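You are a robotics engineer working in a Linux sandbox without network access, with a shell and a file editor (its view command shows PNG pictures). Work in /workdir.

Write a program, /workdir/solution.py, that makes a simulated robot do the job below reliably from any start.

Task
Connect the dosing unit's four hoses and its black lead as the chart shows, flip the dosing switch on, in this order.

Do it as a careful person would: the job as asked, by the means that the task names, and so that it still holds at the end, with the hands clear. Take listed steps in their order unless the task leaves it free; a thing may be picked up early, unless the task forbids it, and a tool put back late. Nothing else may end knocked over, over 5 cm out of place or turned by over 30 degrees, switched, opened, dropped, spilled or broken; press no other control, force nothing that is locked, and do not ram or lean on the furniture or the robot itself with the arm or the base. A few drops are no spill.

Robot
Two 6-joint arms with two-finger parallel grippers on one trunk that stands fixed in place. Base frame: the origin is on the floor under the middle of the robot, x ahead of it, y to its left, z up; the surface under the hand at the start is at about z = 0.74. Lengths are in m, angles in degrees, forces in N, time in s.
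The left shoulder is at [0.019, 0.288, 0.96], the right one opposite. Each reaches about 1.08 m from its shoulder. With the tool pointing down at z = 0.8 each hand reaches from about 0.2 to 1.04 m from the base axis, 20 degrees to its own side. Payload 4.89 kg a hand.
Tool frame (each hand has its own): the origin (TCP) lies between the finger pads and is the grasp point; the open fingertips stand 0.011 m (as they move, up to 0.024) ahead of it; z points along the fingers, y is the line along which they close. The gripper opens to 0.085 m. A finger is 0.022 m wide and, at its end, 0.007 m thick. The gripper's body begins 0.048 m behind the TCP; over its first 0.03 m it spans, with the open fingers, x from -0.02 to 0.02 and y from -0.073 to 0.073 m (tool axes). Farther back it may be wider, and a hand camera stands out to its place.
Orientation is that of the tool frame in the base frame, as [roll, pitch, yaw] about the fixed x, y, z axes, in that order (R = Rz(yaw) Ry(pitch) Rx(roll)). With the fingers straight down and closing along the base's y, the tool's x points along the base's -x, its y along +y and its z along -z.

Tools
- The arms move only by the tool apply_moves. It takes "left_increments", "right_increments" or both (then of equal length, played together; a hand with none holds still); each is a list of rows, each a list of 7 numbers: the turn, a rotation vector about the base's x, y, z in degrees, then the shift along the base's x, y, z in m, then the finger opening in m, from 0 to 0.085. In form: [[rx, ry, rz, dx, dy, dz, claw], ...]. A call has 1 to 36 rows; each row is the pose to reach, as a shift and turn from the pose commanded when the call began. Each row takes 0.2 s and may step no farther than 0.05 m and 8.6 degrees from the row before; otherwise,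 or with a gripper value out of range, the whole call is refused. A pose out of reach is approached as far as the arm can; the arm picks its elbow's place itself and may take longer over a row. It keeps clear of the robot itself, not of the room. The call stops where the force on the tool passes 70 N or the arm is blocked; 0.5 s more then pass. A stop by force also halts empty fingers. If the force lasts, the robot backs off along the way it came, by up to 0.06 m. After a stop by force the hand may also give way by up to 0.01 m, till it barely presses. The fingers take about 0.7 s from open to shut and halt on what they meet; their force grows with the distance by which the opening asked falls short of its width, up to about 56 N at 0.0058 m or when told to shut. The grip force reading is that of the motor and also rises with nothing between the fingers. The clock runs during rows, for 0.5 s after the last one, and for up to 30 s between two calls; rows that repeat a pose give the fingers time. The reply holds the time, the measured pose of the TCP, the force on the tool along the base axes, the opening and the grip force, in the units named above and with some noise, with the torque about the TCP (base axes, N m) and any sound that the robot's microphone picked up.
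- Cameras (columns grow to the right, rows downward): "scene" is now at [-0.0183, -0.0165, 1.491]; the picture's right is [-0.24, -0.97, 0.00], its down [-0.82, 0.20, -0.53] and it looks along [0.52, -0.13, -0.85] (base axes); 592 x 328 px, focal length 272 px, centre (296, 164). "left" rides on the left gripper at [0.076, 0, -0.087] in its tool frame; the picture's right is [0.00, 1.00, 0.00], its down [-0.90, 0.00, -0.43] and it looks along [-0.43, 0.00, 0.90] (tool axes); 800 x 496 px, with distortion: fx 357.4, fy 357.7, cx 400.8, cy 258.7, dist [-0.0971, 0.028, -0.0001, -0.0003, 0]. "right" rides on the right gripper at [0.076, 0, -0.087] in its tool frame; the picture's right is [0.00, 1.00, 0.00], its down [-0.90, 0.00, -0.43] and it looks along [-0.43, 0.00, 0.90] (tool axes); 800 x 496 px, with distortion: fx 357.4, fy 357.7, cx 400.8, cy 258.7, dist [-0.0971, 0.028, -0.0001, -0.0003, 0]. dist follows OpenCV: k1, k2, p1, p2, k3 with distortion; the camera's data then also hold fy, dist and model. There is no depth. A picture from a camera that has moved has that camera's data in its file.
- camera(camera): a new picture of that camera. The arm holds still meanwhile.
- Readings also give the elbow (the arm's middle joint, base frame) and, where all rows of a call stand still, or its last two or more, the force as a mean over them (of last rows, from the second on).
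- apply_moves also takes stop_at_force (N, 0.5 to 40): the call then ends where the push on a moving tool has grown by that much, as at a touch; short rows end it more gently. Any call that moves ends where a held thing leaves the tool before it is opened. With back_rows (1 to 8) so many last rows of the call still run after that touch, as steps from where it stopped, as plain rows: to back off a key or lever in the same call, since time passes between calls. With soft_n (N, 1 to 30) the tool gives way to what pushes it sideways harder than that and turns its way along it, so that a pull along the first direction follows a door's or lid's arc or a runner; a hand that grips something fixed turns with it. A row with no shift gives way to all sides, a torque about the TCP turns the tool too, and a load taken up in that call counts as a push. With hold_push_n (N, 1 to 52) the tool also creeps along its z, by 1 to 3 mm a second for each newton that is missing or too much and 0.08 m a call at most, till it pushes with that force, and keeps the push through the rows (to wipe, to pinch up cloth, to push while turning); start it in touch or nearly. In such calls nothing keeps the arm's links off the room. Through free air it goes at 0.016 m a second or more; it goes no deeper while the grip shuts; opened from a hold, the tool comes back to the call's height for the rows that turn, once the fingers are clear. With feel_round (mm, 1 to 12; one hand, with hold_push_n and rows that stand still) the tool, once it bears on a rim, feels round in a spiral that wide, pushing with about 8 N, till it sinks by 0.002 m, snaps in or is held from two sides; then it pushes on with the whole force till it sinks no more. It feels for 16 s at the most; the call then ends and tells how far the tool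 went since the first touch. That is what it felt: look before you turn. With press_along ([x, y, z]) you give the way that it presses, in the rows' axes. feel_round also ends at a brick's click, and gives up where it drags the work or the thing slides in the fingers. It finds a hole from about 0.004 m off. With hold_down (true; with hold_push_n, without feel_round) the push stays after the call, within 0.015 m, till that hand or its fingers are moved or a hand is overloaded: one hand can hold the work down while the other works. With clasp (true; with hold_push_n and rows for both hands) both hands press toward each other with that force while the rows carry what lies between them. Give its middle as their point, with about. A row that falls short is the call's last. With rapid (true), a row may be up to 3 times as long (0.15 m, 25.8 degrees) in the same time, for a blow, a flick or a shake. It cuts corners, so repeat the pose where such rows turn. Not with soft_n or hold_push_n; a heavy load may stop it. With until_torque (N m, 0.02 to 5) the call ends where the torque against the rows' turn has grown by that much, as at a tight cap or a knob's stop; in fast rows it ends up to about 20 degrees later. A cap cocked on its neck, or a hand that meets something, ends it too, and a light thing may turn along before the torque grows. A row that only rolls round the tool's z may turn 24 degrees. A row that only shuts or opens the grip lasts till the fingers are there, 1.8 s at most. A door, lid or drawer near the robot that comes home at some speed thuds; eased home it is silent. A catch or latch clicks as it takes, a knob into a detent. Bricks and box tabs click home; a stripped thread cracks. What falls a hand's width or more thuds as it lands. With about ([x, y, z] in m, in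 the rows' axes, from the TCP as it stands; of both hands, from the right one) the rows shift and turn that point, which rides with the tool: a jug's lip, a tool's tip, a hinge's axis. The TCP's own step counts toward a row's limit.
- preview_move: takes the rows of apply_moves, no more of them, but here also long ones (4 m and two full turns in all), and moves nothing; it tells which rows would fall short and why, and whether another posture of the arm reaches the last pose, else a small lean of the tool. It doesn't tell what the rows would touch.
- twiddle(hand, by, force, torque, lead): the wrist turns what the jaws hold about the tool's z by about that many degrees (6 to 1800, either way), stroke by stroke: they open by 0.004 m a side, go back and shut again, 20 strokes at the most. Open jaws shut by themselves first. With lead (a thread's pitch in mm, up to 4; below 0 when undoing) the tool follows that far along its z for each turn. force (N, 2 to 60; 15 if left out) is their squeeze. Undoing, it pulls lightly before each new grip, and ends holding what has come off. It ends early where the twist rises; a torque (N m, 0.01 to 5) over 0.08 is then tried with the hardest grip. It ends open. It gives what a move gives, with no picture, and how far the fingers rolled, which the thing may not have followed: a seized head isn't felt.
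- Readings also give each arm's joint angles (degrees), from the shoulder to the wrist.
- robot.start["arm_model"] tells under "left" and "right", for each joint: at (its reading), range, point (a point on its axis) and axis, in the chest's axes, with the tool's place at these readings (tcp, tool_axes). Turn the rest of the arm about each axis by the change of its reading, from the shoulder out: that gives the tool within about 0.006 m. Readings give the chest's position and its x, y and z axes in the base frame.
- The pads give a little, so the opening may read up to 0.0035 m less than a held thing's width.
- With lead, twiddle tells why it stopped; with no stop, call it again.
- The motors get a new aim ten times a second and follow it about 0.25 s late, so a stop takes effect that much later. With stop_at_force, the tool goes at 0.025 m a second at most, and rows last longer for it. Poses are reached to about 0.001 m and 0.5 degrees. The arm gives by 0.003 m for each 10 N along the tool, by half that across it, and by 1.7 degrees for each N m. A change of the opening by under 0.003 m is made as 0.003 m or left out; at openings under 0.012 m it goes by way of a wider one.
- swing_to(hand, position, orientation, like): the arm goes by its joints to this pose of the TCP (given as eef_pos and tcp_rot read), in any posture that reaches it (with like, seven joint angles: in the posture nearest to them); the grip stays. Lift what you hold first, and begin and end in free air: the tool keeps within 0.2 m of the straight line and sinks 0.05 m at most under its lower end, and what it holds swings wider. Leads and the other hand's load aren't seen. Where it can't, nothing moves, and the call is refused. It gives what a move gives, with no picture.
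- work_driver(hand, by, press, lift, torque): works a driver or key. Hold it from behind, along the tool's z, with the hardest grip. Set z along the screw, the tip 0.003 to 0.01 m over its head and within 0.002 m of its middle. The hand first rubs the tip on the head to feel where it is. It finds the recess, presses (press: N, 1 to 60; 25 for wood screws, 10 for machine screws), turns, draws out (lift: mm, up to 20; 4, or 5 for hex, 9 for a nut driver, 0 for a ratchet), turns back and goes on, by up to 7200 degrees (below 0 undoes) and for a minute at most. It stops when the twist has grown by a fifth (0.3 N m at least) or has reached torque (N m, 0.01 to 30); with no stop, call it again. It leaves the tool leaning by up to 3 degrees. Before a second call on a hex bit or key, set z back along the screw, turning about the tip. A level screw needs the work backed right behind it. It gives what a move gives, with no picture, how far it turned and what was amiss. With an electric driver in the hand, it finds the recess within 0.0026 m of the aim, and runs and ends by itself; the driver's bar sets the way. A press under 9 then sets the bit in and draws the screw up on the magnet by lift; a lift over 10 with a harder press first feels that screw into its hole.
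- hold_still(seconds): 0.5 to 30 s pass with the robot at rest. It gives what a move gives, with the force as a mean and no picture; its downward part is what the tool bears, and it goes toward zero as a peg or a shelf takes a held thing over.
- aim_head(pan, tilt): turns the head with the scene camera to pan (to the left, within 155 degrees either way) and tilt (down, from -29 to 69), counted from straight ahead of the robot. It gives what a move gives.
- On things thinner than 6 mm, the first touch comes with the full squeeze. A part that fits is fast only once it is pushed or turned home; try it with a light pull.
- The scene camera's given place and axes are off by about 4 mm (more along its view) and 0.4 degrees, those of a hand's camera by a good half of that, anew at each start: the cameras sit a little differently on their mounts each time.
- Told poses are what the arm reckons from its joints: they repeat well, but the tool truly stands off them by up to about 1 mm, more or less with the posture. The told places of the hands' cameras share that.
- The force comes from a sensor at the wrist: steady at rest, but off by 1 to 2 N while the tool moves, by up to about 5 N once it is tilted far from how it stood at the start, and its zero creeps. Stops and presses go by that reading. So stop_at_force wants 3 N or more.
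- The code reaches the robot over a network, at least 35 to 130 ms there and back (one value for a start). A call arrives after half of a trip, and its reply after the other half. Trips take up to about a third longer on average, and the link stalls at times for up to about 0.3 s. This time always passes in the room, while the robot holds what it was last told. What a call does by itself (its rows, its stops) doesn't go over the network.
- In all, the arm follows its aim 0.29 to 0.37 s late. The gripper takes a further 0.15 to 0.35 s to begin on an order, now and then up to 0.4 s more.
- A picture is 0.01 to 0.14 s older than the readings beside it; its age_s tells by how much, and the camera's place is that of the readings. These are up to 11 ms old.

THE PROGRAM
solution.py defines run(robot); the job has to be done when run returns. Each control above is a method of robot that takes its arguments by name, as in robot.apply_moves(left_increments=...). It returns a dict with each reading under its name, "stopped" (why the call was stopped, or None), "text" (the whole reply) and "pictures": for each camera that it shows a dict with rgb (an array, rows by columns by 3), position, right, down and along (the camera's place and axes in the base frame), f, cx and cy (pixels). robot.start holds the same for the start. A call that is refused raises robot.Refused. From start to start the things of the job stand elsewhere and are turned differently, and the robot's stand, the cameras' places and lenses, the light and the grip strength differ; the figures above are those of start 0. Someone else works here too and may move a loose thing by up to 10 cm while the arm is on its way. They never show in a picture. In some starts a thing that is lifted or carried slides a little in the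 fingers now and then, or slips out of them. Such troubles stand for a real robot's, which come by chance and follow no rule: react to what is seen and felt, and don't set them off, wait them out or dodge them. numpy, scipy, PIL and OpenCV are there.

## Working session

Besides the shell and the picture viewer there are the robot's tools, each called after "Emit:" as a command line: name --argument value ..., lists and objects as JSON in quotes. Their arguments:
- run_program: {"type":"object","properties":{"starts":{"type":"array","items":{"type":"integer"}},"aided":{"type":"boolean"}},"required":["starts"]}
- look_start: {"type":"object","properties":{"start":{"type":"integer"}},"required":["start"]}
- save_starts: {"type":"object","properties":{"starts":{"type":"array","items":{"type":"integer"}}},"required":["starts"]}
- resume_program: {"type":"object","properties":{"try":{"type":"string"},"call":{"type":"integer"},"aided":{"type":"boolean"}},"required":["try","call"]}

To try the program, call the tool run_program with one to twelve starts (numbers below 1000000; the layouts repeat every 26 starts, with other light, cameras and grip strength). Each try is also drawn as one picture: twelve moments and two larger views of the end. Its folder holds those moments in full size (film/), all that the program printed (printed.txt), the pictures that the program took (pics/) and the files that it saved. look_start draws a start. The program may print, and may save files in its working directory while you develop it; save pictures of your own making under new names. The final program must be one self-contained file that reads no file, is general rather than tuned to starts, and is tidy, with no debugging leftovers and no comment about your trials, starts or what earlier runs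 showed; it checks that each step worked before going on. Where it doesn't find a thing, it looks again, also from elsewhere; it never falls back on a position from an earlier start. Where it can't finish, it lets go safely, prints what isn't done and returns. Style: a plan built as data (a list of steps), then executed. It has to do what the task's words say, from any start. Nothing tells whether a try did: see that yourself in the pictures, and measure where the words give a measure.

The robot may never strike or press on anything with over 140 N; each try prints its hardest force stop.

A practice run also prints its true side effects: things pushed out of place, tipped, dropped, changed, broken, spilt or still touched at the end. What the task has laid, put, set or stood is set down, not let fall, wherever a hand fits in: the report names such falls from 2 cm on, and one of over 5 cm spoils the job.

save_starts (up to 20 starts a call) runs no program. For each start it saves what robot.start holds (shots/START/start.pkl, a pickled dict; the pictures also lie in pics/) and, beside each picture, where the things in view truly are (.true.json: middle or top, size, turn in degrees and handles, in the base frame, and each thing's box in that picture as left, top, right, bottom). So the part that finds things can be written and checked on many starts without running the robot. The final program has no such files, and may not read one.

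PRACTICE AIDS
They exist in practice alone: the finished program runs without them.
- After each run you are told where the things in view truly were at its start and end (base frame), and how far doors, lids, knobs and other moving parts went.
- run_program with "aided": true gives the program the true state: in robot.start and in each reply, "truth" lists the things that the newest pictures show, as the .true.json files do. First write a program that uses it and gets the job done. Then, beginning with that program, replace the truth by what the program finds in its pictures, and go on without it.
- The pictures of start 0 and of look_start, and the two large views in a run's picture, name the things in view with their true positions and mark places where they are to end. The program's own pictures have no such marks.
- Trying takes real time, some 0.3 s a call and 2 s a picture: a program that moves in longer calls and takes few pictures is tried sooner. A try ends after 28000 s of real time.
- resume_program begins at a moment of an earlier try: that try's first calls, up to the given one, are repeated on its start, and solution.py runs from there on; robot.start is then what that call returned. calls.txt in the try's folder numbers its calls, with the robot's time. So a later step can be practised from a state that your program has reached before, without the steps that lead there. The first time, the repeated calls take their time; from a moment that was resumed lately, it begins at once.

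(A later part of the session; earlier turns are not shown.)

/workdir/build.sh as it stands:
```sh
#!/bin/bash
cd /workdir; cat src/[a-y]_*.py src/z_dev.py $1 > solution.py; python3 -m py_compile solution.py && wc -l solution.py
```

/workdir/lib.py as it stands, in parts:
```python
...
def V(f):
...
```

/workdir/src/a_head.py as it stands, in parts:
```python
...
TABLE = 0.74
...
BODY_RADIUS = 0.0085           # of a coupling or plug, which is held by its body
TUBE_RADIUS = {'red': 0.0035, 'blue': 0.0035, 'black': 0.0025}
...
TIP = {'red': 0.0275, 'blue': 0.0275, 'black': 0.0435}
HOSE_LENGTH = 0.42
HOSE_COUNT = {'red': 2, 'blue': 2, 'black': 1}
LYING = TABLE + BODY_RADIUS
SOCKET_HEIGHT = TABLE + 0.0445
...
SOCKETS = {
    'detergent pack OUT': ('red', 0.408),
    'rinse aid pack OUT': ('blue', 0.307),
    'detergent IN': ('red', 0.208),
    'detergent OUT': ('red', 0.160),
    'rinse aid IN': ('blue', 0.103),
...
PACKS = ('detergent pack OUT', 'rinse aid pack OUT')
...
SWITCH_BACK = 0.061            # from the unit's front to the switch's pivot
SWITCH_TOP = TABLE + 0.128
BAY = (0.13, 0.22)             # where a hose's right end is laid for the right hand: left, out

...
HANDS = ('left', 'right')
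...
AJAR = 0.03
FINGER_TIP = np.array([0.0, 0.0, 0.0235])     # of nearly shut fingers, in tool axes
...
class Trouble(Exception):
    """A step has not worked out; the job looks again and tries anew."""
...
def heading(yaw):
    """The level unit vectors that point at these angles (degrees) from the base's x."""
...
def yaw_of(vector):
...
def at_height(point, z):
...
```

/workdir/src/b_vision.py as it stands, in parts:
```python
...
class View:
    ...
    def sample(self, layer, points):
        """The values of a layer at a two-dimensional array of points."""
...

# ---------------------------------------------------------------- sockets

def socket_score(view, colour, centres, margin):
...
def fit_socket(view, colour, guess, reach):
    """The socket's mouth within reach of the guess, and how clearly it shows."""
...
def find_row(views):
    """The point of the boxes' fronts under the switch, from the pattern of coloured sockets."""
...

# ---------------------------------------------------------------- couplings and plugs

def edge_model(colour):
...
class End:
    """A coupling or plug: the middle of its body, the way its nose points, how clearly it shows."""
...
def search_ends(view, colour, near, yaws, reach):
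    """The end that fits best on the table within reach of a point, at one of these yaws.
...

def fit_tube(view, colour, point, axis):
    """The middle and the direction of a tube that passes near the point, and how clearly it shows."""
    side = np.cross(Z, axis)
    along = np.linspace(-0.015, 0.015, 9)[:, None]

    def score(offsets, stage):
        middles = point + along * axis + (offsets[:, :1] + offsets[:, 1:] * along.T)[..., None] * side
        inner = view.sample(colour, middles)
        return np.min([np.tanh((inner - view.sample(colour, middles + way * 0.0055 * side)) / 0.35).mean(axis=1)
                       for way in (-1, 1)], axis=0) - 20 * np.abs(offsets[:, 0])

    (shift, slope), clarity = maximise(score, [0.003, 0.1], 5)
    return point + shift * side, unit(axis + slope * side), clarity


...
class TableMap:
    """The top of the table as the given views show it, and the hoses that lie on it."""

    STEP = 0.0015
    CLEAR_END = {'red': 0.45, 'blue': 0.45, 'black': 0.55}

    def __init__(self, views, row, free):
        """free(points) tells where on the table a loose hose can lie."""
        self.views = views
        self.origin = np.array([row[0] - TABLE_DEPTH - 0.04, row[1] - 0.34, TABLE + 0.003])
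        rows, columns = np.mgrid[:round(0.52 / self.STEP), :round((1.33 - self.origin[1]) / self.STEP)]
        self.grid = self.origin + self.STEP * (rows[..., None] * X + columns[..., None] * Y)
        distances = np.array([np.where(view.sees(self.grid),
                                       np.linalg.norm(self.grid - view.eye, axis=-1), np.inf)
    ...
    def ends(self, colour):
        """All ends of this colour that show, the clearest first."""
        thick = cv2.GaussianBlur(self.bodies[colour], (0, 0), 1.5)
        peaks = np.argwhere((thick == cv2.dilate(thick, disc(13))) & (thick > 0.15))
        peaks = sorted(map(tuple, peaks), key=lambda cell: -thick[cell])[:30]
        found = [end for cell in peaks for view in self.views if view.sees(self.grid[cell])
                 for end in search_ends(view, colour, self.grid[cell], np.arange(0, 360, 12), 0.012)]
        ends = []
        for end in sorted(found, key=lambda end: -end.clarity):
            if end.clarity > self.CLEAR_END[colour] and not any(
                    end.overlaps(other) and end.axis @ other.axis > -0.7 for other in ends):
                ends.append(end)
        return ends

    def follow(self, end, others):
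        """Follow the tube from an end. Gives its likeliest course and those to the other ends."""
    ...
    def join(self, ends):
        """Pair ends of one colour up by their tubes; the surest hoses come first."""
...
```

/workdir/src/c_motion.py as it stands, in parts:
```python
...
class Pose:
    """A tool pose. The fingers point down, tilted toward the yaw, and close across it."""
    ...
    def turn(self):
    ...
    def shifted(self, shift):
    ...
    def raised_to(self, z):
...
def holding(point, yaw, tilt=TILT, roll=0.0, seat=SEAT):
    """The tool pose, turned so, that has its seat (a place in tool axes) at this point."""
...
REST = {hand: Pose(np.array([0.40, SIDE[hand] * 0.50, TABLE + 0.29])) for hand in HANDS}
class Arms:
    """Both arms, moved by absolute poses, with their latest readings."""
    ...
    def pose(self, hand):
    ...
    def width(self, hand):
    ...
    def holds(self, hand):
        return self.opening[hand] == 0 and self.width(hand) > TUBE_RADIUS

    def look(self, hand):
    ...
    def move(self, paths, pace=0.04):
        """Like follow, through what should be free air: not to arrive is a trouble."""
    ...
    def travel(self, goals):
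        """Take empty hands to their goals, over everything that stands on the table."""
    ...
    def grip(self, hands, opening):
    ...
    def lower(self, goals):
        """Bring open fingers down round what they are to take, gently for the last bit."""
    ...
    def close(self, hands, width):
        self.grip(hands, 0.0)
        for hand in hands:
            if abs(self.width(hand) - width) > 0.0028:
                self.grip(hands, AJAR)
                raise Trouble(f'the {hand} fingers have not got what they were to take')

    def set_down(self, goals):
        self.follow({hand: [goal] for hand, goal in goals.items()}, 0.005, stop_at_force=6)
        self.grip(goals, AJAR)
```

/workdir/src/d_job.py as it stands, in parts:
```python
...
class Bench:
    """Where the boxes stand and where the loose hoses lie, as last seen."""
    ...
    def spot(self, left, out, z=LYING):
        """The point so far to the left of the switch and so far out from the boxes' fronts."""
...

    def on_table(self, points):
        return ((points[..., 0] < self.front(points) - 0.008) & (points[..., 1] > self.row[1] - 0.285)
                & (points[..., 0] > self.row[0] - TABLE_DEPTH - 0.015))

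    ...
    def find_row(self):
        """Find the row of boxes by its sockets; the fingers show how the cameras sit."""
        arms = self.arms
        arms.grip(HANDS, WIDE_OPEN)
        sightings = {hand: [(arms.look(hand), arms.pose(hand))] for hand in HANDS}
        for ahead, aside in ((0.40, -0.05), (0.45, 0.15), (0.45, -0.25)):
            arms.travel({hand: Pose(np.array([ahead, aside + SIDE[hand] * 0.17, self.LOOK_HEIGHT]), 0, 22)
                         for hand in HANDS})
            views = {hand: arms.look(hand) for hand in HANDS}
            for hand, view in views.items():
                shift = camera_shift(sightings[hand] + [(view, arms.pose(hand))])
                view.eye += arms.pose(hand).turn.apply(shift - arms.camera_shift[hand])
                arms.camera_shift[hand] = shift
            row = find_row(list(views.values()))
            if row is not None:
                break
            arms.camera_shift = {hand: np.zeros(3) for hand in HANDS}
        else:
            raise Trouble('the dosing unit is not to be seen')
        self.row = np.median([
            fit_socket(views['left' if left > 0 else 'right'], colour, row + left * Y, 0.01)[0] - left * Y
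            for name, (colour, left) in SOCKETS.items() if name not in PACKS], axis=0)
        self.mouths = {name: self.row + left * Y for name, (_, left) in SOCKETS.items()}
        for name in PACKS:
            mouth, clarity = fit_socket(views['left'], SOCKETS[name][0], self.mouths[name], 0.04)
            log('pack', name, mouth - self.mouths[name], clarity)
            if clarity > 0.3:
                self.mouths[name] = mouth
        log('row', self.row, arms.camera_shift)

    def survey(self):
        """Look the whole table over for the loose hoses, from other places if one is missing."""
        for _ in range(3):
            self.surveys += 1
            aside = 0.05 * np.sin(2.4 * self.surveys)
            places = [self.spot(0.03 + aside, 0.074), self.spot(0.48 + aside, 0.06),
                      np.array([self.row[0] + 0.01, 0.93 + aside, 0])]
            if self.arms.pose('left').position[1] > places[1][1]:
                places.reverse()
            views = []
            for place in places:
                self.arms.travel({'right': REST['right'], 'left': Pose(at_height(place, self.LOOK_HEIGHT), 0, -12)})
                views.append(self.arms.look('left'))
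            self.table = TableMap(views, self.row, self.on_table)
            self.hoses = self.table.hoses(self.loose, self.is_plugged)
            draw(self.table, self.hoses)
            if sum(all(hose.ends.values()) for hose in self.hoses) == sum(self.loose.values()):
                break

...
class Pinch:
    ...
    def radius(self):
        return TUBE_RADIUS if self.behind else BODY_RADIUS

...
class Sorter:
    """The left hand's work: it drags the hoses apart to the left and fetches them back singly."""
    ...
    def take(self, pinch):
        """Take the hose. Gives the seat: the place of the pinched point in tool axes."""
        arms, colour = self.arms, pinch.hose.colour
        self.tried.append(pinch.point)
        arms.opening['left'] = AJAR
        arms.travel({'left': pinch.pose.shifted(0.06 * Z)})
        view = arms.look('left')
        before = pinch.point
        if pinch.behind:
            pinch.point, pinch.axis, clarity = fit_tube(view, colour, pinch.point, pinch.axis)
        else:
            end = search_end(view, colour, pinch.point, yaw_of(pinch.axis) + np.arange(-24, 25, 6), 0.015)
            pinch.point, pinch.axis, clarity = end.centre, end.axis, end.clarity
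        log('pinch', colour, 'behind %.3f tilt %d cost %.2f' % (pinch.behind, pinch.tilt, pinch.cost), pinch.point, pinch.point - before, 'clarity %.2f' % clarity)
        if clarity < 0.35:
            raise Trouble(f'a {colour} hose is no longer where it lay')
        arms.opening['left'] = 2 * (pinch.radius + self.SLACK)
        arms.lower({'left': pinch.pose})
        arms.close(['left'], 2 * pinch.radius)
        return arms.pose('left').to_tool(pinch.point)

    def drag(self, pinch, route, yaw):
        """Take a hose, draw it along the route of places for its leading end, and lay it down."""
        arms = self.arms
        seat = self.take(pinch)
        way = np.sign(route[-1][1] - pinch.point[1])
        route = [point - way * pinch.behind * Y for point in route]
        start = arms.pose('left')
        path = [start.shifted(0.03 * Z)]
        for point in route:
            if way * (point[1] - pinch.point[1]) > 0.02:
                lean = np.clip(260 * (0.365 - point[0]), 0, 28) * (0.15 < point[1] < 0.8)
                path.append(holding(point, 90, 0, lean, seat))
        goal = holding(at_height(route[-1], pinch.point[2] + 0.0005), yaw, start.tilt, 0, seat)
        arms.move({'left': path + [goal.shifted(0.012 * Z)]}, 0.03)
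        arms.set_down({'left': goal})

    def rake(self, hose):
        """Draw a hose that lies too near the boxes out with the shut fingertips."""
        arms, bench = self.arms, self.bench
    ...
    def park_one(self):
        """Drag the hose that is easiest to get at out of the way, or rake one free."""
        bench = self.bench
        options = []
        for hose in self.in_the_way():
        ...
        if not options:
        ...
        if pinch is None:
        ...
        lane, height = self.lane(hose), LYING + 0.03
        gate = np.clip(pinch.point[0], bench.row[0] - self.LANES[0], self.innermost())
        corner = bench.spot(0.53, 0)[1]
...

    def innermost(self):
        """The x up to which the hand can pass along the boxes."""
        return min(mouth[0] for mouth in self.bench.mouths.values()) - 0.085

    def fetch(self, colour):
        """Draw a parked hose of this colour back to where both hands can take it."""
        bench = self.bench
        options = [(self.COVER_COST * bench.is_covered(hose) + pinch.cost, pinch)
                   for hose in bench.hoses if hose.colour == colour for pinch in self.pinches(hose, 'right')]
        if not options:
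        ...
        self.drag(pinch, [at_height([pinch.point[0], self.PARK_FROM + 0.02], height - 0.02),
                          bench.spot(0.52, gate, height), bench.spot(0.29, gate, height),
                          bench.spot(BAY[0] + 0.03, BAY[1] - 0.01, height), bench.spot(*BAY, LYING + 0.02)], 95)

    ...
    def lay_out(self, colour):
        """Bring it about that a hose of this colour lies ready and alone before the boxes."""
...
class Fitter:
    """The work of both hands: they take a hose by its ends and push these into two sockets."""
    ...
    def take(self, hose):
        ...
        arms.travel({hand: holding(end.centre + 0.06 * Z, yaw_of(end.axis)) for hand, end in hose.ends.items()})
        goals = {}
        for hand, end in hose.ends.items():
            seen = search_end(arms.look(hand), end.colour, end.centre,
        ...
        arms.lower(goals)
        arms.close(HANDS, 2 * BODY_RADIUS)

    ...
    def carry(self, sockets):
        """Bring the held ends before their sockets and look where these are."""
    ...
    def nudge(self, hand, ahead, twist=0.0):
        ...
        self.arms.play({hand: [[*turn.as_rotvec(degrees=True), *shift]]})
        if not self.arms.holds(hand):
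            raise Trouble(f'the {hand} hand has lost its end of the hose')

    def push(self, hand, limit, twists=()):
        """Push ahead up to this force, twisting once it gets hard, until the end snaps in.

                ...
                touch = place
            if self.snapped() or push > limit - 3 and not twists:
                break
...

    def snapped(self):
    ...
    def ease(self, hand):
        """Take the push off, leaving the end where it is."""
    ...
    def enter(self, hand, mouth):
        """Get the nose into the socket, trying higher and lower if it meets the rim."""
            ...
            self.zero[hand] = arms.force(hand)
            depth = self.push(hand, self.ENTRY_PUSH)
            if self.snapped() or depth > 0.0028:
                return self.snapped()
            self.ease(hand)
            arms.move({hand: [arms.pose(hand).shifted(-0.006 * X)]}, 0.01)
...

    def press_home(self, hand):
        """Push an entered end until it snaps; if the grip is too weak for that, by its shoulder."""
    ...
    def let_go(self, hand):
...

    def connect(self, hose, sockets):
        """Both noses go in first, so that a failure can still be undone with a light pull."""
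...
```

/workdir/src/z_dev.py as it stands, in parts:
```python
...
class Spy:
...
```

View /workdir/v/a.png

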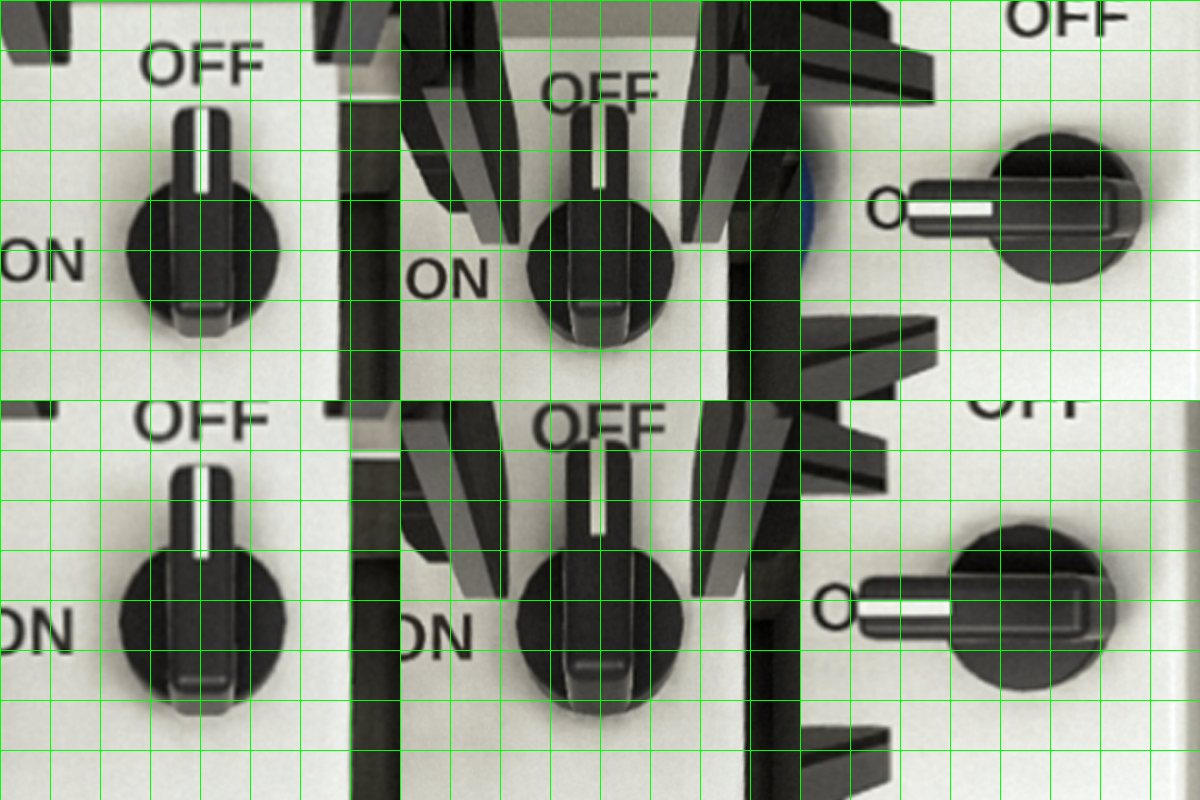

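```bash
cd /workdir && python3 - <<'EOF'
p='src/a_head.py'; s=open(p).read()
s=s.replace("SWITCH_TOP = TABLE + 0.128\n","SWITCH_BASE, SWITCH_TOP = TABLE + 0.11, TABLE + 0.128\nSWITCH_ON = 90.0               # the yaw that its stripe points at when it is on\n")
s=s.replace("HOSE_LENGTH = 0.42\n","CLEAR_END = {'red': 0.45, 'blue': 0.45, 'black': 0.55}     # the least clarity that counts as seen\nHOSE_LENGTH = 0.42\n")
open(p,'w').write(s)

p='src/b_vision.py'; s=open(p).read()
s=s.replace("    CLEAR_END = {'red': 0.45, 'blue': 0.45, 'black': 0.55}\n","").replace("self.CLEAR_END","CLEAR_END")
s=s.replace('''# ---------------------------------------------------------------- couplings and plugs
''','''def fit_switch(view, guess):
    """The rotary switch near the guess: its pivot, the yaw of its stripe, and how clearly it shows."""
    rim = heading(np.r_[-135:-44:15, 45:136:15])
    stripe = np.linspace(0.008, 0.02, 6)[:, None] * X + (SWITCH_TOP - SWITCH_BASE) * Z
    dark = np.concatenate([0.0148 * rim, stripe + 0.0037 * Y, stripe - 0.0037 * Y])
    light = np.concatenate([0.0182 * rim, stripe, stripe])
    steps = np.arange(-0.008, 0.0081, 0.001)
    dx, dy, yaws = (values.ravel() for values in np.meshgrid(steps, steps, np.arange(-12, 103, 3)))
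    pivots = at_height(guess, SWITCH_BASE) + np.outer(dx, X) + np.outer(dy, Y)
    axes = Rotation.from_euler('z', -yaws[:, None], degrees=True).as_matrix()
    step = view.sample('white', pivots[:, None] + light @ axes) - view.sample('white', pivots[:, None] + dark @ axes)
    scores = np.tanh(step / 0.7).mean(axis=1)
    best = scores > scores.max() - 0.02
    return pivots[best].mean(axis=0), yaws[best].mean(), scores.max()


# ---------------------------------------------------------------- couplings and plugs
''').replace("---------------------------------------------------------------- sockets\n","---------------------------------------------------------------- sockets and switch\n")
s=s.replace('''def fit_tube(view''','''def find_end(view, guess):
    """The end on the table that was last seen as the guess, now from close by."""
    end, = search_ends(view, guess.colour, guess.centre, yaw_of(guess.axis) + np.arange(-24, 25, 6), 0.015)
    log('find_end', guess.colour, end.centre, end.centre - guess.centre, round(yaw_of(end.axis)), '%.2f' % end.clarity)
    if end.clarity < CLEAR_END[end.colour]:
        raise Trouble(f'an end of a {end.colour} hose is no longer where it lay')
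    return end


def fit_tube(view''')
s=s.replace("way * 0.0055 * side","way * 0.006 * side")
open(p,'w').write(s)

p='src/c_motion.py'; s=open(p).read()
s=s.replace("self.width(hand) > TUBE_RADIUS","self.width(hand) > 0.0015")
s=s.replace("if abs(self.width(hand) - width) > 0.0028:","if not -0.0036 < self.width(hand) - width < 0.002:")
s=s.replace('''    def set_down(self, goals):
        self.follow({hand: [goal] for hand, goal in goals.items()}, 0.005, stop_at_force=6)
        self.grip(goals, AJAR)
''','''    def set_down(self, heights):
        """Lower these hands to their heights, or until what they hold meets something, and let go."""
        self.follow({hand: [self.pose(hand).raised_to(z)] for hand, z in heights.items()}, 0.005, stop_at_force=6)
        self.grip(heights, AJAR)

    def withdraw(self, hands):
        """Open these hands and draw them back along their fingers."""
        self.grip(hands, AJAR)
        self.follow({hand: [self.pose(hand).shifted(self.pose(hand).turn.apply(-0.06 * Z))] for hand in hands}, 0.02)
''')
open(p,'w').write(s)

p='src/d_job.py'; s=open(p).read()
s=s.replace('''        for name in PACKS:
            mouth, clarity = fit_socket(views['left'], SOCKETS[name][0], self.mouths[name], 0.04)
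            log('pack', name, mouth - self.mouths[name], clarity)
            if clarity > 0.3:
                self.mouths[name] = mouth
        log('row', self.row, arms.camera_shift)
''','''        log('row', self.row, arms.camera_shift)
        self.find_packs()

    def find_packs(self):
        """Look where the sockets of the two packs are, since the packs stand loose."""
        missing = set(PACKS)
        for left, out in ((0.36, 0.12), (0.42, 0.17), (0.30, 0.17)):
            self.arms.travel({'left': Pose(self.spot(left, out, self.LOOK_HEIGHT), 0, 22), 'right': REST['right']})
            view = self.arms.look('left')
            for name in sorted(missing):
                mouth, clarity = fit_socket(view, SOCKETS[name][0], self.spot(0.40, 0.01, SOCKET_HEIGHT), 0.13)
                log('pack', name, mouth - self.mouths[name], clarity)
                if clarity > 0.4:
                    self.mouths[name] = mouth
                    missing.remove(name)
            if not missing:
                return
        raise Trouble(f'{missing.pop()} is not to be seen')
''')
s=s.replace('''            places = [self.spot(0.03 + aside, 0.074), self.spot(0.48 + aside, 0.06),
                      np.array([self.row[0] + 0.01, 0.93 + aside, 0])]''','''            places = [self.spot(0.03 + aside, 0.074, self.LOOK_HEIGHT), self.spot(0.48 + aside, 0.06, self.LOOK_HEIGHT),
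                      np.array([self.row[0] - 0.045, 0.93 + aside, self.LOOK_HEIGHT + 0.02])]''')
s=s.replace("Pose(at_height(place, self.LOOK_HEIGHT), 0, -12)","Pose(place, 0, -12)")
s=s.replace("return TUBE_RADIUS if self.behind else BODY_RADIUS","return TUBE_RADIUS[self.hose.colour] if self.behind else BODY_RADIUS")
old=s[s.index("        before = pinch.point\n"):s.index("        arms.opening['left'] = 2 * (pinch.radius")]
s=s.replace(old,'''        log('pinch', colour, 'behind %.3f tilt %d cost %.2f' % (pinch.behind, pinch.tilt, pinch.cost), pinch.point)
        if pinch.behind:
            pinch.point, pinch.axis, clarity = fit_tube(view, colour, pinch.point, pinch.axis)
            log('tube', pinch.point, clarity)
            if clarity < 0.3:
                raise Trouble(f'a {colour} hose is no longer where it lay')
        else:
            end = find_end(view, End(colour, pinch.point, pinch.axis))
            pinch.point, pinch.axis = end.centre, end.axis
''')
s=s.replace('''        arms.move({'left': path + [goal.shifted(0.012 * Z)]}, 0.03)
        arms.set_down({'left': goal})
''','''        try:
            arms.move({'left': path + [goal.shifted(0.012 * Z)]}, 0.03)
        finally:
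            arms.set_down({'left': goal.position[2]})
''')
s=s.replace("self.innermost()","bench.innermost()")
s=s.replace('''    def innermost(self):
        """The x up to which the hand can pass along the boxes."""
        return min(mouth[0] for mouth in self.bench.mouths.values()) - 0.085

''','')
s=s.replace('''    def on_table(self, points):''','''    def innermost(self):
        """The x up to which the hand can pass along the boxes."""
        return min(mouth[0] for mouth in self.mouths.values()) - 0.085

    def gate(self, left, z):
        """A point so far to the left where the left hand has room between the packs and its own arm."""
        return np.array([min(self.innermost(), 0.44), self.row[1] + left, z])

    def on_table(self, points):''')
s=s.replace('''        gate, height = bench.row[0] - min(bench.innermost(), 0.44), LYING + 0.06
''','''        height = LYING + 0.06
''').replace("bench.spot(0.52, gate, height), bench.spot(0.29, gate, height),","bench.gate(0.52, height), bench.gate(0.29, height),")
old=s[s.index("        goals = {}\n        for hand, end in hose.ends.items():"):s.index("        arms.close(HANDS, 2 * BODY_RADIUS)")]
s=s.replace(old,'''        ends = {hand: find_end(arms.look(hand), end) for hand, end in hose.ends.items()}
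        arms.lower({hand: holding(end.centre, yaw_of(end.axis)) for hand, end in ends.items()})
''')
s=s.replace('''        if not self.arms.holds(hand):
            raise Trouble(f'the {hand} hand has lost its end of the hose')
''','')
s=s.replace("if self.snapped() or push > limit - 3 and not twists:","if self.snapped() or not arms.holds(hand) or push > limit - 3 and not twists:")
s=s.replace('''            depth = self.push(hand, self.ENTRY_PUSH)
''','''            depth = self.push(hand, self.ENTRY_PUSH)
            if not arms.holds(hand):
                raise Trouble(f'the {hand} hand has lost its end of the hose')
''')
old=s[s.index("    def connect(self, hose, sockets):"):]
s=s.replace(old,'''    def give_up(self):
        """Draw what the hands still hold back from the sockets and lay it down straight."""
        arms, bench = self.arms, self.bench
        hands = [hand for hand in HANDS if arms.holds(hand)]
        empty = [hand for hand in HANDS if hand not in hands]
        if empty:
            arms.withdraw(empty)
            arms.travel({hand: REST[hand] for hand in empty})
        if hands:
            height = LYING + 0.06
            goals = {'left': holding(bench.gate(0.54, height), 80),
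                     'right': holding(bench.spot(-0.15 if empty else BAY[0], BAY[1], height), -85)}
            back = {hand: arms.pose(hand).shifted(-0.04 * X) for hand in hands}
            arms.follow({hand: [back[hand], back[hand].raised_to(goals[hand].position[2] + 0.02), goals[hand]]
                         for hand in hands}, 0.02)
            arms.set_down(dict.fromkeys(hands, holding(LYING * Z, 0).position[2]))

    def connect(self, hose, sockets):
        """Both noses go in first, so that a failure can still be undone with a light pull."""
        self.take(hose)
        try:
            mouths = self.carry(sockets)
            home = {'right': self.enter('right', mouths['right'])}
            self.ease('right')
            home['left'] = self.enter('left', mouths['left'])
        except Trouble:
            self.give_up()
            raise
        self.bench.loose[hose.colour] -= 1
        for hand in HANDS:
            home[hand] = home[hand] or self.press_home(hand)
            self.let_go(hand)
        self.arms.withdraw(HANDS)
        return all(home.values())
''')
open(p,'w').write(s)
EOF
cat > src/e_plan.py <<'EOF'


# ---------------------------------------------------------------- the job

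class Job:
    """What the steps of the plan do. Each checks its own result and raises Trouble if it is amiss."""

    def __init__(self, robot):
        self.arms = Arms(robot)
        self.bench = Bench(self.arms)
        self.sorter = Sorter(self.arms, self.bench)
        self.fitter = Fitter(self.arms, self.bench)

    def find_unit(self):
        self.bench.find_row()

    def connect(self, right, left):
        hose = self.sorter.lay_out(SOCKETS[right][0])
        if left in PACKS:
            self.bench.find_packs()
        ok = self.fitter.connect(hose, {'right': right, 'left': left})
        log('CONNECTED', right, ok)
        if not ok:
            print('not home', right)

    def check_ends(self):
        self.arms.travel({'left': Pose(self.bench.spot(0.26, 0.10, TABLE + 0.24), 0, 22),
                          'right': Pose(self.bench.spot(-0.08, 0.10, TABLE + 0.24), 0, 22)})
        views = {hand: self.arms.look(hand) for hand in HANDS}

    def look_at_switch(self):
        guess = self.bench.spot(0, -SWITCH_BACK, SWITCH_TOP + 0.075)
        self.arms.opening['right'] = AJAR
        self.arms.travel({'left': REST['left'], 'right': Pose(guess)})
        pivot, yaw, clarity = fit_switch(self.arms.look('right'), guess)
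        log('switch', pivot - guess, yaw, clarity)
        if clarity < 0.5:
            raise Trouble('the switch is not to be seen')
        return pivot, yaw

    def switch_on(self):
        """Turn the bar with loose fingers, which leave it free to find its detent."""
        arms = self.arms
        pivot, yaw = self.look_at_switch()
        if yaw < SWITCH_ON - 7:
            grasp = holding(pivot + 0.005 * Z, yaw, 0, seat=FINGER_TIP)
            arms.lower({'right': grasp})
            arms.grip(['right'], 0.016)
            for beyond in (-3, 3, 7, 11):
                arms.heard.clear()
                arms.follow({'right': [Pose(grasp.position, SWITCH_ON + beyond)]}, until_torque=0.8)
                if arms.heard:
                    break
            arms.withdraw(['right'])
            if self.look_at_switch()[1] < SWITCH_ON - 7:
                raise Trouble('the switch does not point at ON')

    def clear_hands(self):
        self.arms.travel(REST)


PLAN = [
    ('find the dosing unit', Job.find_unit, ()),
    ('detergent OUT to injector WASH', Job.connect, ('injector WASH', 'detergent OUT')),
    ('rinse aid OUT to injector RINSE', Job.connect, ('injector RINSE', 'rinse aid OUT')),
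    ('rinse aid pack to rinse aid IN', Job.connect, ('rinse aid IN', 'rinse aid pack OUT')),
    ('detergent pack to detergent IN', Job.connect, ('detergent IN', 'detergent pack OUT')),
    ('probe lead from the unit to the injector', Job.connect, ('injector PROBE', 'unit PROBE')),
    ('see that all ends sit in their sockets', Job.check_ends, ()),
    ('turn the dosing switch on', Job.switch_on, ()),
    ('take the hands clear', Job.clear_hands, ()),
]
ATTEMPTS = 8


def run(robot):
    robot = Spy(robot)
    job = Job(robot)
    troubles = 0
    for number, (words, action, arguments) in enumerate(PLAN[int(SKIP):]):
        for _ in range(ATTEMPTS):
            try:
                action(job, *arguments)
                break
            except Trouble as trouble:
                log('TROUBLE', trouble, job.arms.state['text'][-300:].replace('\n', ' | '))
                print(robot.n, trouble)
                troubles += 1
                if troubles > 7:
                    return
        else:
            print('Not done:', '; '.join(step[0] for step in PLAN[number:]))
            return
    print('done', robot.n, job.arms.state['clock'], round(_time.time() - robot.t0), round(_time.process_time()))
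EOF
echo "SKIP=0" > full.py; ./build.sh full.py; cat >> lib.py <<'EOF'
def log(*a): print(*a)
EOF
python3 - <<'EOF'
import sys; sys.path.insert(0,'/workdir')
from lib import *
for f in ('023_right','026_right','047_right'):
    print(fit_switch(V(f'runs/009_start0/pics/{f}.png'),np.array([0.565,-0.164,0])))
v=V('runs/024_start7/pics/005_left.png'); t=time.time()
for c in ('red','blue'): print(fit_socket(v,c,np.array([0.494,-0.1145+0.4,SOCKET_HEIGHT]),0.13),time.time()-t)
EOF
```

```text
1330 solution.py
(array([ 0.561 , -0.1645,  0.85  ]), np.float64(0.0), np.float32(0.85561407))
(array([ 0.561 , -0.1638,  0.85  ]), np.float64(0.75), np.float32(0.85103226))
(array([ 0.5634, -0.168 ,  0.85  ]), np.float64(89.4), np.float32(0.7983332))
(array([0.5034, 0.294 , 0.7845]), 0.613312840461731) 0.1282038688659668
(array([0.5037, 0.1934, 0.7845]), 0.6212286949157715) 0.2551748752593994
```

Emit:
run_program --starts '[0,1,5,7,12,15]'

```text
start 0: the program crashed; ended at 2429 s after 980 calls; force stops 0; side effects: none; picture: runs/025_start0/film.png
truly, at the start (base frame, m): red hose middle [0.405, -0.058, 0.747]; red coupling middle [0.475, 0.158, 0.749], turned 153.0 degrees; red coupling middle [0.416, -0.286, 0.748], turned 12.0 degrees; blue hose middle [0.418, -0.037, 0.744]; blue coupling middle [0.408, 0.196, 0.748], turned -1.0 degrees; blue coupling middle [0.442, -0.27, 0.748], turned 11.0 degrees; red hose middle [0.313, 0.043, 0.744]; red coupling middle [0.321, 0.276, 0.748], turned -2.0 degrees; red coupling middle [0.306, -0.191, 0.748], turned 178.0 degrees; blue hose middle [0.362, -0.17, 0.744]; blue coupling middle [0.386, 0.063, 0.748], turned -2.0 degrees; blue coupling middle [0.332, -0.402, 0.748], turned 173.0 degrees; black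 lead middle [0.274, -0.067, 0.744]; black plug middle [0.258, 0.174, 0.748], turned -176.0 degrees; black plug middle [0.289, -0.308, 0.748], turned 4.0 degrees; dosing switch middle [0.566, -0.164, 0.857], turned to 0.0 degrees (shut 0.0, open 90.0)
truly, at the end (base frame, m): red hose middle [0.387, -0.129, 0.764]; red coupling middle [0.493, -0.003, 0.784], turned 91.0 degrees; red coupling middle [0.493, -0.255, 0.785], turned 89.0 degrees; blue hose middle [0.381, 0.041, 0.765]; blue coupling middle [0.494, 0.145, 0.785], turned -86.0 degrees; blue coupling middle [0.493, -0.06, 0.785], turned -93.0 degrees; red hose middle [0.379, 0.14, 0.766]; red coupling middle [0.494, 0.245, 0.785], turned -87.0 degrees; red coupling middle [0.493, 0.045, 0.785], turned -91.0 degrees; blue hose middle [0.379, -0.206, 0.763]; blue coupling middle [0.493, -0.108, 0.785], turned -87.0 degrees; blue coupling middle [0.493, -0.31, 0.784], turned -94.0 degrees; black lead middle [0.272, 0.182, 0.749]; black plug middle [0.304, 0.415, 0.749], turned 163.0 degrees; black plug middle [0.278, -0.039, 0.748], turned -39.0 degrees; dosing switch middle [0.566, -0.164, 0.857], turned to 0.0 degrees (shut 0.0, open 90.0)
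truly, parts that move: dosing switch turns from 0 (shut) to 90 (open) degrees: 0 at the start, 0 to 0 on the way, 0 at the end
512 the hoses do not come apart
746 a hose lies where the hand cannot take it
814 a hose lies where the hand cannot take it
Traceback (most recent call last):
  File "solution.py", line 1274, in run
    action(job, *arguments)
    ~~~~~~^^^^^^^^^^^^^^^^^
  File "solution.py", line 1209, in connect
    hose = self.sorter.lay_out(SOCKETS[right][0])
  File "solution.py", line 1007, in lay_out
    self.park_one()
    ~~~~~~~~~~~~~^^
  File "solution.py", line 973, in park_one
    self.drag(pinch, [at_height(point, height) for point in route], 90)
    ~~~~~~~~~^^^^^^^^^^^^^^^^^^^^^^^^^^^^^^^^^^^^^^^^^^^^^^^^^^^^^^^^^^
  File "solution.py", line 907, in drag
    seat = self.take(pinch)
  File "solution.py", line 888, in take
    arms.travel({'left': pinch.pose.shifted(0.06 * Z)})
    ~~~~~~~~~~~^^^^^^^^^^^^^^^^^^^^^^^^^^^^^^^^^^^^^^^^
  File "solution.py", line 674, in travel
    self.move(paths)
    ~~~~~~~~~^^^^^^^
  File "solution.py", line 661, in move
    free = self.follow(paths, pace)
  File "solution.py", line 653, in follow
    if not self.play({hand: self.rows_to(hand, track[:count]) for hand, track in tracks.items()},
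           ~~~~~~~~~^^^^^^^^^^^^^^^^^^^^^^^^^^^^^^^^^^^^^^^^^^^^^^^^^^^^^^^^^^^^^^^^^^^^^^^^^^^^^
  File "solution.py", line 628, in play
    self.state = self.robot.apply_moves(**increments, **options)
                 ~~~~~~~~~~~~~~~~~~~~~~^^^^^^^^^^^^^^^^^^^^^^^^^
  File "solution.py", line 1322, in call
    r = getattr(s.robot, name)(**kw)
Refused: row 18 steps farther than a row can; nothing moved

start 1: the program ran to its end; ended at 1515 s after 654 calls; force stops 0; side effects: none; picture: runs/025_start1/film.png
truly, at the start (base frame, m): red hose middle [0.426, 0.083, 0.746]; red coupling middle [0.397, 0.314, 0.748], turned -173.0 degrees; red coupling middle [0.439, -0.15, 0.749], turned -78.0 degrees; blue hose middle [0.336, 0.066, 0.744]; blue coupling middle [0.318, 0.299, 0.748], turned 6.0 degrees; blue coupling middle [0.352, -0.167, 0.748], turned 12.0 degrees; red hose middle [0.295, -0.066, 0.746]; red coupling middle [0.23, 0.156, 0.749], turned 18.0 degrees; red coupling middle [0.308, -0.297, 0.748], turned 177.0 degrees; blue hose middle [0.432, -0.026, 0.744]; blue coupling middle [0.386, 0.203, 0.748], turned 13.0 degrees; blue coupling middle [0.48, -0.255, 0.748], turned -170.0 degrees; black lead middle [0.277, -0.09, 0.744]; black plug middle [0.29, 0.151, 0.748], turned 176.0 degrees; black plug middle [0.264, -0.331, 0.748], turned -3.0 degrees; dosing switch middle [0.566, -0.114, 0.857], turned to 0.0 degrees (shut 0.0, open 90.0)
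truly, at the end (base frame, m): red hose middle [0.386, -0.075, 0.762]; red coupling middle [0.493, 0.047, 0.785], turned -86.0 degrees; red coupling middle [0.493, -0.205, 0.785], turned -104.0 degrees; blue hose middle [0.38, -0.16, 0.763]; blue coupling middle [0.493, -0.058, 0.785], turned -88.0 degrees; blue coupling middle [0.493, -0.26, 0.784], turned -106.0 degrees; red hose middle [0.297, 0.249, 0.746]; red coupling middle [0.333, 0.479, 0.749], turned 168.0 degrees; red coupling middle [0.313, 0.02, 0.749], turned 16.0 degrees; blue hose middle [0.38, 0.096, 0.763]; blue coupling middle [0.494, 0.194, 0.785], turned -84.0 degrees; blue coupling middle [0.493, -0.01, 0.785], turned -91.0 degrees; black lead middle [0.268, 0.936, 0.744]; black plug middle [0.27, 1.178, 0.748], turned 180.0 degrees; black plug middle [0.268, 0.695, 0.749], turned 0.0 degrees; dosing switch middle [0.566, -0.114, 0.857], turned to 0.0 degrees (shut 0.0, open 90.0)
truly, parts that move: dosing switch turns from 0 (shut) to 90 (open) degrees: 0 at the start, 0 to 0 on the way, 0 at the end
542 the hoses do not come apart
618 a hose lies where the hand cannot take it
624 a hose lies where the hand cannot take it
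630 a hose lies where the hand cannot take it
636 a hose lies where the hand cannot take it
642 a hose lies where the hand cannot take it
648 a hose lies where the hand cannot take it
654 a hose lies where the hand cannot take it

start 5: the program ran to its end; ended at 3304 s after 1402 calls; force stops 0; side effects: none; picture: runs/025_start5/film.png
truly, at the start (base frame, m): red hose middle [0.519, 0.093, 0.744]; red coupling middle [0.521, 0.327, 0.748], turned 0.0 degrees; red coupling middle [0.517, -0.14, 0.748], turned 179.0 degrees; blue hose middle [0.414, 0.126, 0.744]; blue coupling middle [0.412, 0.359, 0.748], turned 1.0 degrees; blue coupling middle [0.415, -0.108, 0.748], turned 10.0 degrees; red hose middle [0.362, -0.034, 0.744]; red coupling middle [0.362, 0.2, 0.748], turned 1.0 degrees; red coupling middle [0.363, -0.267, 0.748], turned 180.0 degrees; blue hose middle [0.476, 0.0, 0.744]; blue coupling middle [0.443, 0.231, 0.748], turned 8.0 degrees; blue coupling middle [0.51, -0.231, 0.748], turned -172.0 degrees; black lead middle [0.318, -0.03, 0.744]; black plug middle [0.315, 0.212, 0.748], turned -179.0 degrees; black plug middle [0.321, -0.271, 0.748], turned 1.0 degrees; dosing switch middle [0.616, -0.064, 0.857], turned to 0.0 degrees (shut 0.0, open 90.0)
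truly, at the end (base frame, m): red hose middle [0.428, 0.25, 0.765]; red coupling middle [0.544, 0.345, 0.785], turned -54.0 degrees; red coupling middle [0.543, 0.145, 0.785], turned -98.0 degrees; blue hose middle [0.428, 0.144, 0.766]; blue coupling middle [0.543, 0.244, 0.785], turned -125.0 degrees; blue coupling middle [0.543, 0.04, 0.785], turned -74.0 degrees; red hose middle [0.436, -0.03, 0.761]; red coupling middle [0.543, 0.097, 0.784], turned -72.0 degrees; red coupling middle [0.543, -0.155, 0.785], turned -92.0 degrees; blue hose middle [0.43, -0.104, 0.762]; blue coupling middle [0.543, -0.008, 0.785], turned 85.0 degrees; blue coupling middle [0.543, -0.21, 0.785], turned -93.0 degrees; black lead middle [0.45, 0.932, 0.745]; black plug middle [0.456, 1.173, 0.749], turned -1.0 degrees; black plug middle [0.456, 0.694, 0.749], turned -153.0 degrees; dosing switch middle [0.616, -0.064, 0.857], turned to 0.0 degrees (shut 0.0, open 90.0)
truly, parts that move: dosing switch turns from 0 (shut) to 90 (open) degrees: 0 at the start, 0 to 0 on the way, 0 at the end
92 the left hand did not get where it was sent
93 the left hand did not get where it was sent
94 the left hand did not get where it was sent
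95 the left hand did not get where it was sent
305 the right end does not find its socket
747 the hoses do not come apart
971 the hoses do not come apart
1402 the hoses do not come apart

start 7: the program ran to its end; ended at 1026 s after 472 calls; force stops 0; side effects: none; picture: runs/025_start7/film.png
truly, at the start (base frame, m): red hose middle [0.434, 0.031, 0.744]; red coupling middle [0.409, 0.263, 0.748], turned 14.0 degrees; red coupling middle [0.457, -0.202, 0.748], turned -174.0 degrees; blue hose middle [0.329, 0.05, 0.744]; blue coupling middle [0.314, 0.283, 0.748], turned 4.0 degrees; blue coupling middle [0.343, -0.183, 0.748], turned 11.0 degrees; red hose middle [0.283, 0.025, 0.744]; red coupling middle [0.272, 0.258, 0.748], turned 4.0 degrees; red coupling middle [0.287, -0.209, 0.748], turned 177.0 degrees; blue hose middle [0.377, -0.054, 0.744]; blue coupling middle [0.359, 0.179, 0.748], turned 18.0 degrees; blue coupling middle [0.368, -0.287, 0.748], turned 174.0 degrees; black lead middle [0.309, -0.102, 0.744]; black plug middle [0.305, 0.139, 0.748], turned 177.0 degrees; black plug middle [0.321, -0.344, 0.748], turned 2.0 degrees; dosing switch middle [0.566, -0.114, 0.857], turned to 0.0 degrees (shut 0.0, open 90.0)
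truly, at the end (base frame, m): red hose middle [0.386, -0.075, 0.763]; red coupling middle [0.493, 0.047, 0.785], turned -86.0 degrees; red coupling middle [0.493, -0.205, 0.784], turned -95.0 degrees; blue hose middle [0.379, -0.159, 0.763]; blue coupling middle [0.493, -0.058, 0.785], turned -64.0 degrees; blue coupling middle [0.493, -0.26, 0.784], turned -95.0 degrees; red hose middle [0.269, 0.93, 0.744]; red coupling middle [0.268, 1.163, 0.748], turned 0.0 degrees; red coupling middle [0.269, 0.696, 0.749], turned 179.0 degrees; blue hose middle [0.302, 0.247, 0.744]; blue coupling middle [0.34, 0.478, 0.749], turned -10.0 degrees; blue coupling middle [0.279, 0.015, 0.749], turned 179.0 degrees; black lead middle [0.344, 0.895, 0.744]; black plug middle [0.333, 1.136, 0.749], turned -176.0 degrees; black plug middle [0.339, 0.653, 0.749], turned -3.0 degrees; dosing switch middle [0.566, -0.114, 0.857], turned to 0.0 degrees (shut 0.0, open 90.0)
truly, parts that move: dosing switch turns from 0 (shut) to 90 (open) degrees: 0 at the start, 0 to 0 on the way, 0 at the end
318 the right end does not find its socket
436 a hose lies where the hand cannot take it
442 a hose lies where the hand cannot take it
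448 a hose lies where the hand cannot take it
454 a hose lies where the hand cannot take it
460 a hose lies where the hand cannot take it
466 a hose lies where the hand cannot take it
472 a hose lies where the hand cannot take it

start 12: the program ran to its end; ended at 3069 s after 1364 calls; force stops 0; side effects: none; picture: runs/025_start12/film.png
truly, at the start (base frame, m): red hose middle [0.448, -0.045, 0.749]; red coupling middle [0.502, 0.182, 0.748], turned -15.0 degrees; red coupling middle [0.383, -0.27, 0.749], turned 164.0 degrees; blue hose middle [0.446, 0.078, 0.744]; blue coupling middle [0.485, 0.308, 0.748], turned -9.0 degrees; blue coupling middle [0.405, -0.152, 0.748], turned 161.0 degrees; red hose middle [0.387, -0.041, 0.744]; red coupling middle [0.428, 0.188, 0.748], turned -10.0 degrees; red coupling middle [0.346, -0.271, 0.748], turned 169.0 degrees; blue hose middle [0.467, -0.126, 0.745]; blue coupling middle [0.43, 0.104, 0.749], turned 0.0 degrees; blue coupling middle [0.487, -0.358, 0.748], turned -177.0 degrees; black lead middle [0.324, -0.122, 0.744]; black plug middle [0.335, 0.119, 0.748], turned 177.0 degrees; black plug middle [0.312, -0.363, 0.748], turned -3.0 degrees; dosing switch middle [0.616, -0.164, 0.857], turned to 0.0 degrees (shut 0.0, open 90.0)
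truly, at the end (base frame, m): red hose middle [0.436, -0.125, 0.763]; red coupling middle [0.543, -0.003, 0.785], turned -87.0 degrees; red coupling middle [0.543, -0.255, 0.785], turned -93.0 degrees; blue hose middle [0.429, -0.208, 0.764]; blue coupling middle [0.543, -0.108, 0.784], turned 81.0 degrees; blue coupling middle [0.543, -0.31, 0.785], turned -93.0 degrees; red hose middle [0.429, 0.143, 0.763]; red coupling middle [0.544, 0.246, 0.785], turned -85.0 degrees; red coupling middle [0.543, 0.045, 0.785], turned -94.0 degrees; blue hose middle [0.446, 0.05, 0.768]; blue coupling middle [0.543, 0.142, 0.785], turned 87.0 degrees; blue coupling middle [0.543, -0.06, 0.785], turned 88.0 degrees; black lead middle [0.442, 0.929, 0.746]; black plug middle [0.452, 1.17, 0.749], turned -2.0 degrees; black plug middle [0.45, 0.693, 0.749], turned -153.0 degrees; dosing switch middle [0.616, -0.164, 0.857], turned to 0.0 degrees (shut 0.0, open 90.0)
truly, parts that move: dosing switch turns from 0 (shut) to 90 (open) degrees: 0 at the start, 0 to 0 on the way, 0 at the end
84 the left hand did not get where it was sent
85 the left hand did not get where it was sent
86 the left hand did not get where it was sent
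87 the left hand did not get where it was sent
182 the left end does not find its socket
326 the right end does not find its socket
876 the hoses do not come apart
1364 the hoses do not come apart

start 15: the program ran to its end; ended at 3421 s after 1476 calls; force stops 0; side effects: none; picture: runs/025_start15/film.png
truly, at the start (base frame, m): red hose middle [0.483, -0.084, 0.744]; red coupling middle [0.476, 0.15, 0.748], turned 171.0 degrees; red coupling middle [0.485, -0.317, 0.748], turned -1.0 degrees; blue hose middle [0.431, 0.057, 0.746]; blue coupling middle [0.365, 0.281, 0.748], turned -162.0 degrees; blue coupling middle [0.483, -0.171, 0.753], turned 17.0 degrees; red hose middle [0.383, -0.113, 0.744]; red coupling middle [0.402, 0.119, 0.748], turned -4.0 degrees; red coupling middle [0.366, -0.346, 0.748], turned 175.0 degrees; blue hose middle [0.47, -0.151, 0.744]; blue coupling middle [0.461, 0.082, 0.748], turned 4.0 degrees; blue coupling middle [0.472, -0.385, 0.748], turned 179.0 degrees; black lead middle [0.263, -0.136, 0.744]; black plug middle [0.263, 0.106, 0.748], turned 180.0 degrees; black plug middle [0.263, -0.377, 0.748], turned 0.0 degrees; dosing switch middle [0.566, -0.214, 0.857], turned to 0.0 degrees (shut 0.0, open 90.0)
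truly, at the end (base frame, m): red hose middle [0.386, -0.175, 0.762]; red coupling middle [0.493, -0.053, 0.785], turned -84.0 degrees; red coupling middle [0.493, -0.305, 0.784], turned -102.0 degrees; blue hose middle [0.379, -0.005, 0.766]; blue coupling middle [0.494, 0.093, 0.785], turned -173.0 degrees; blue coupling middle [0.493, -0.11, 0.784], turned 74.0 degrees; red hose middle [0.379, 0.091, 0.765]; red coupling middle [0.494, 0.196, 0.785], turned -85.0 degrees; red coupling middle [0.493, -0.005, 0.785], turned 118.0 degrees; blue hose middle [0.379, -0.255, 0.763]; blue coupling middle [0.493, -0.158, 0.785], turned -86.0 degrees; blue coupling middle [0.493, -0.36, 0.784], turned -95.0 degrees; black lead middle [0.38, -0.304, 0.764]; black plug middle [0.501, -0.214, 0.785], turned -90.0 degrees; black plug middle [0.5, -0.415, 0.785], turned -90.0 degrees; dosing switch middle [0.565, -0.213, 0.857], turned to 90.0 degrees (shut 0.0, open 90.0)
truly, parts that move: dosing switch turns from 0 (shut) to 90 (open) degrees: 0 at the start, 0 to 90 on the way, 90 at the end
177 the right end does not find its socket
243 the right end does not find its socket
376 the right end does not find its socket
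676 the hoses do not come apart
913 the hoses do not come apart
1450 the switch does not point at ON
1463 the switch does not point at ON
1476 the switch does not point at ON
```

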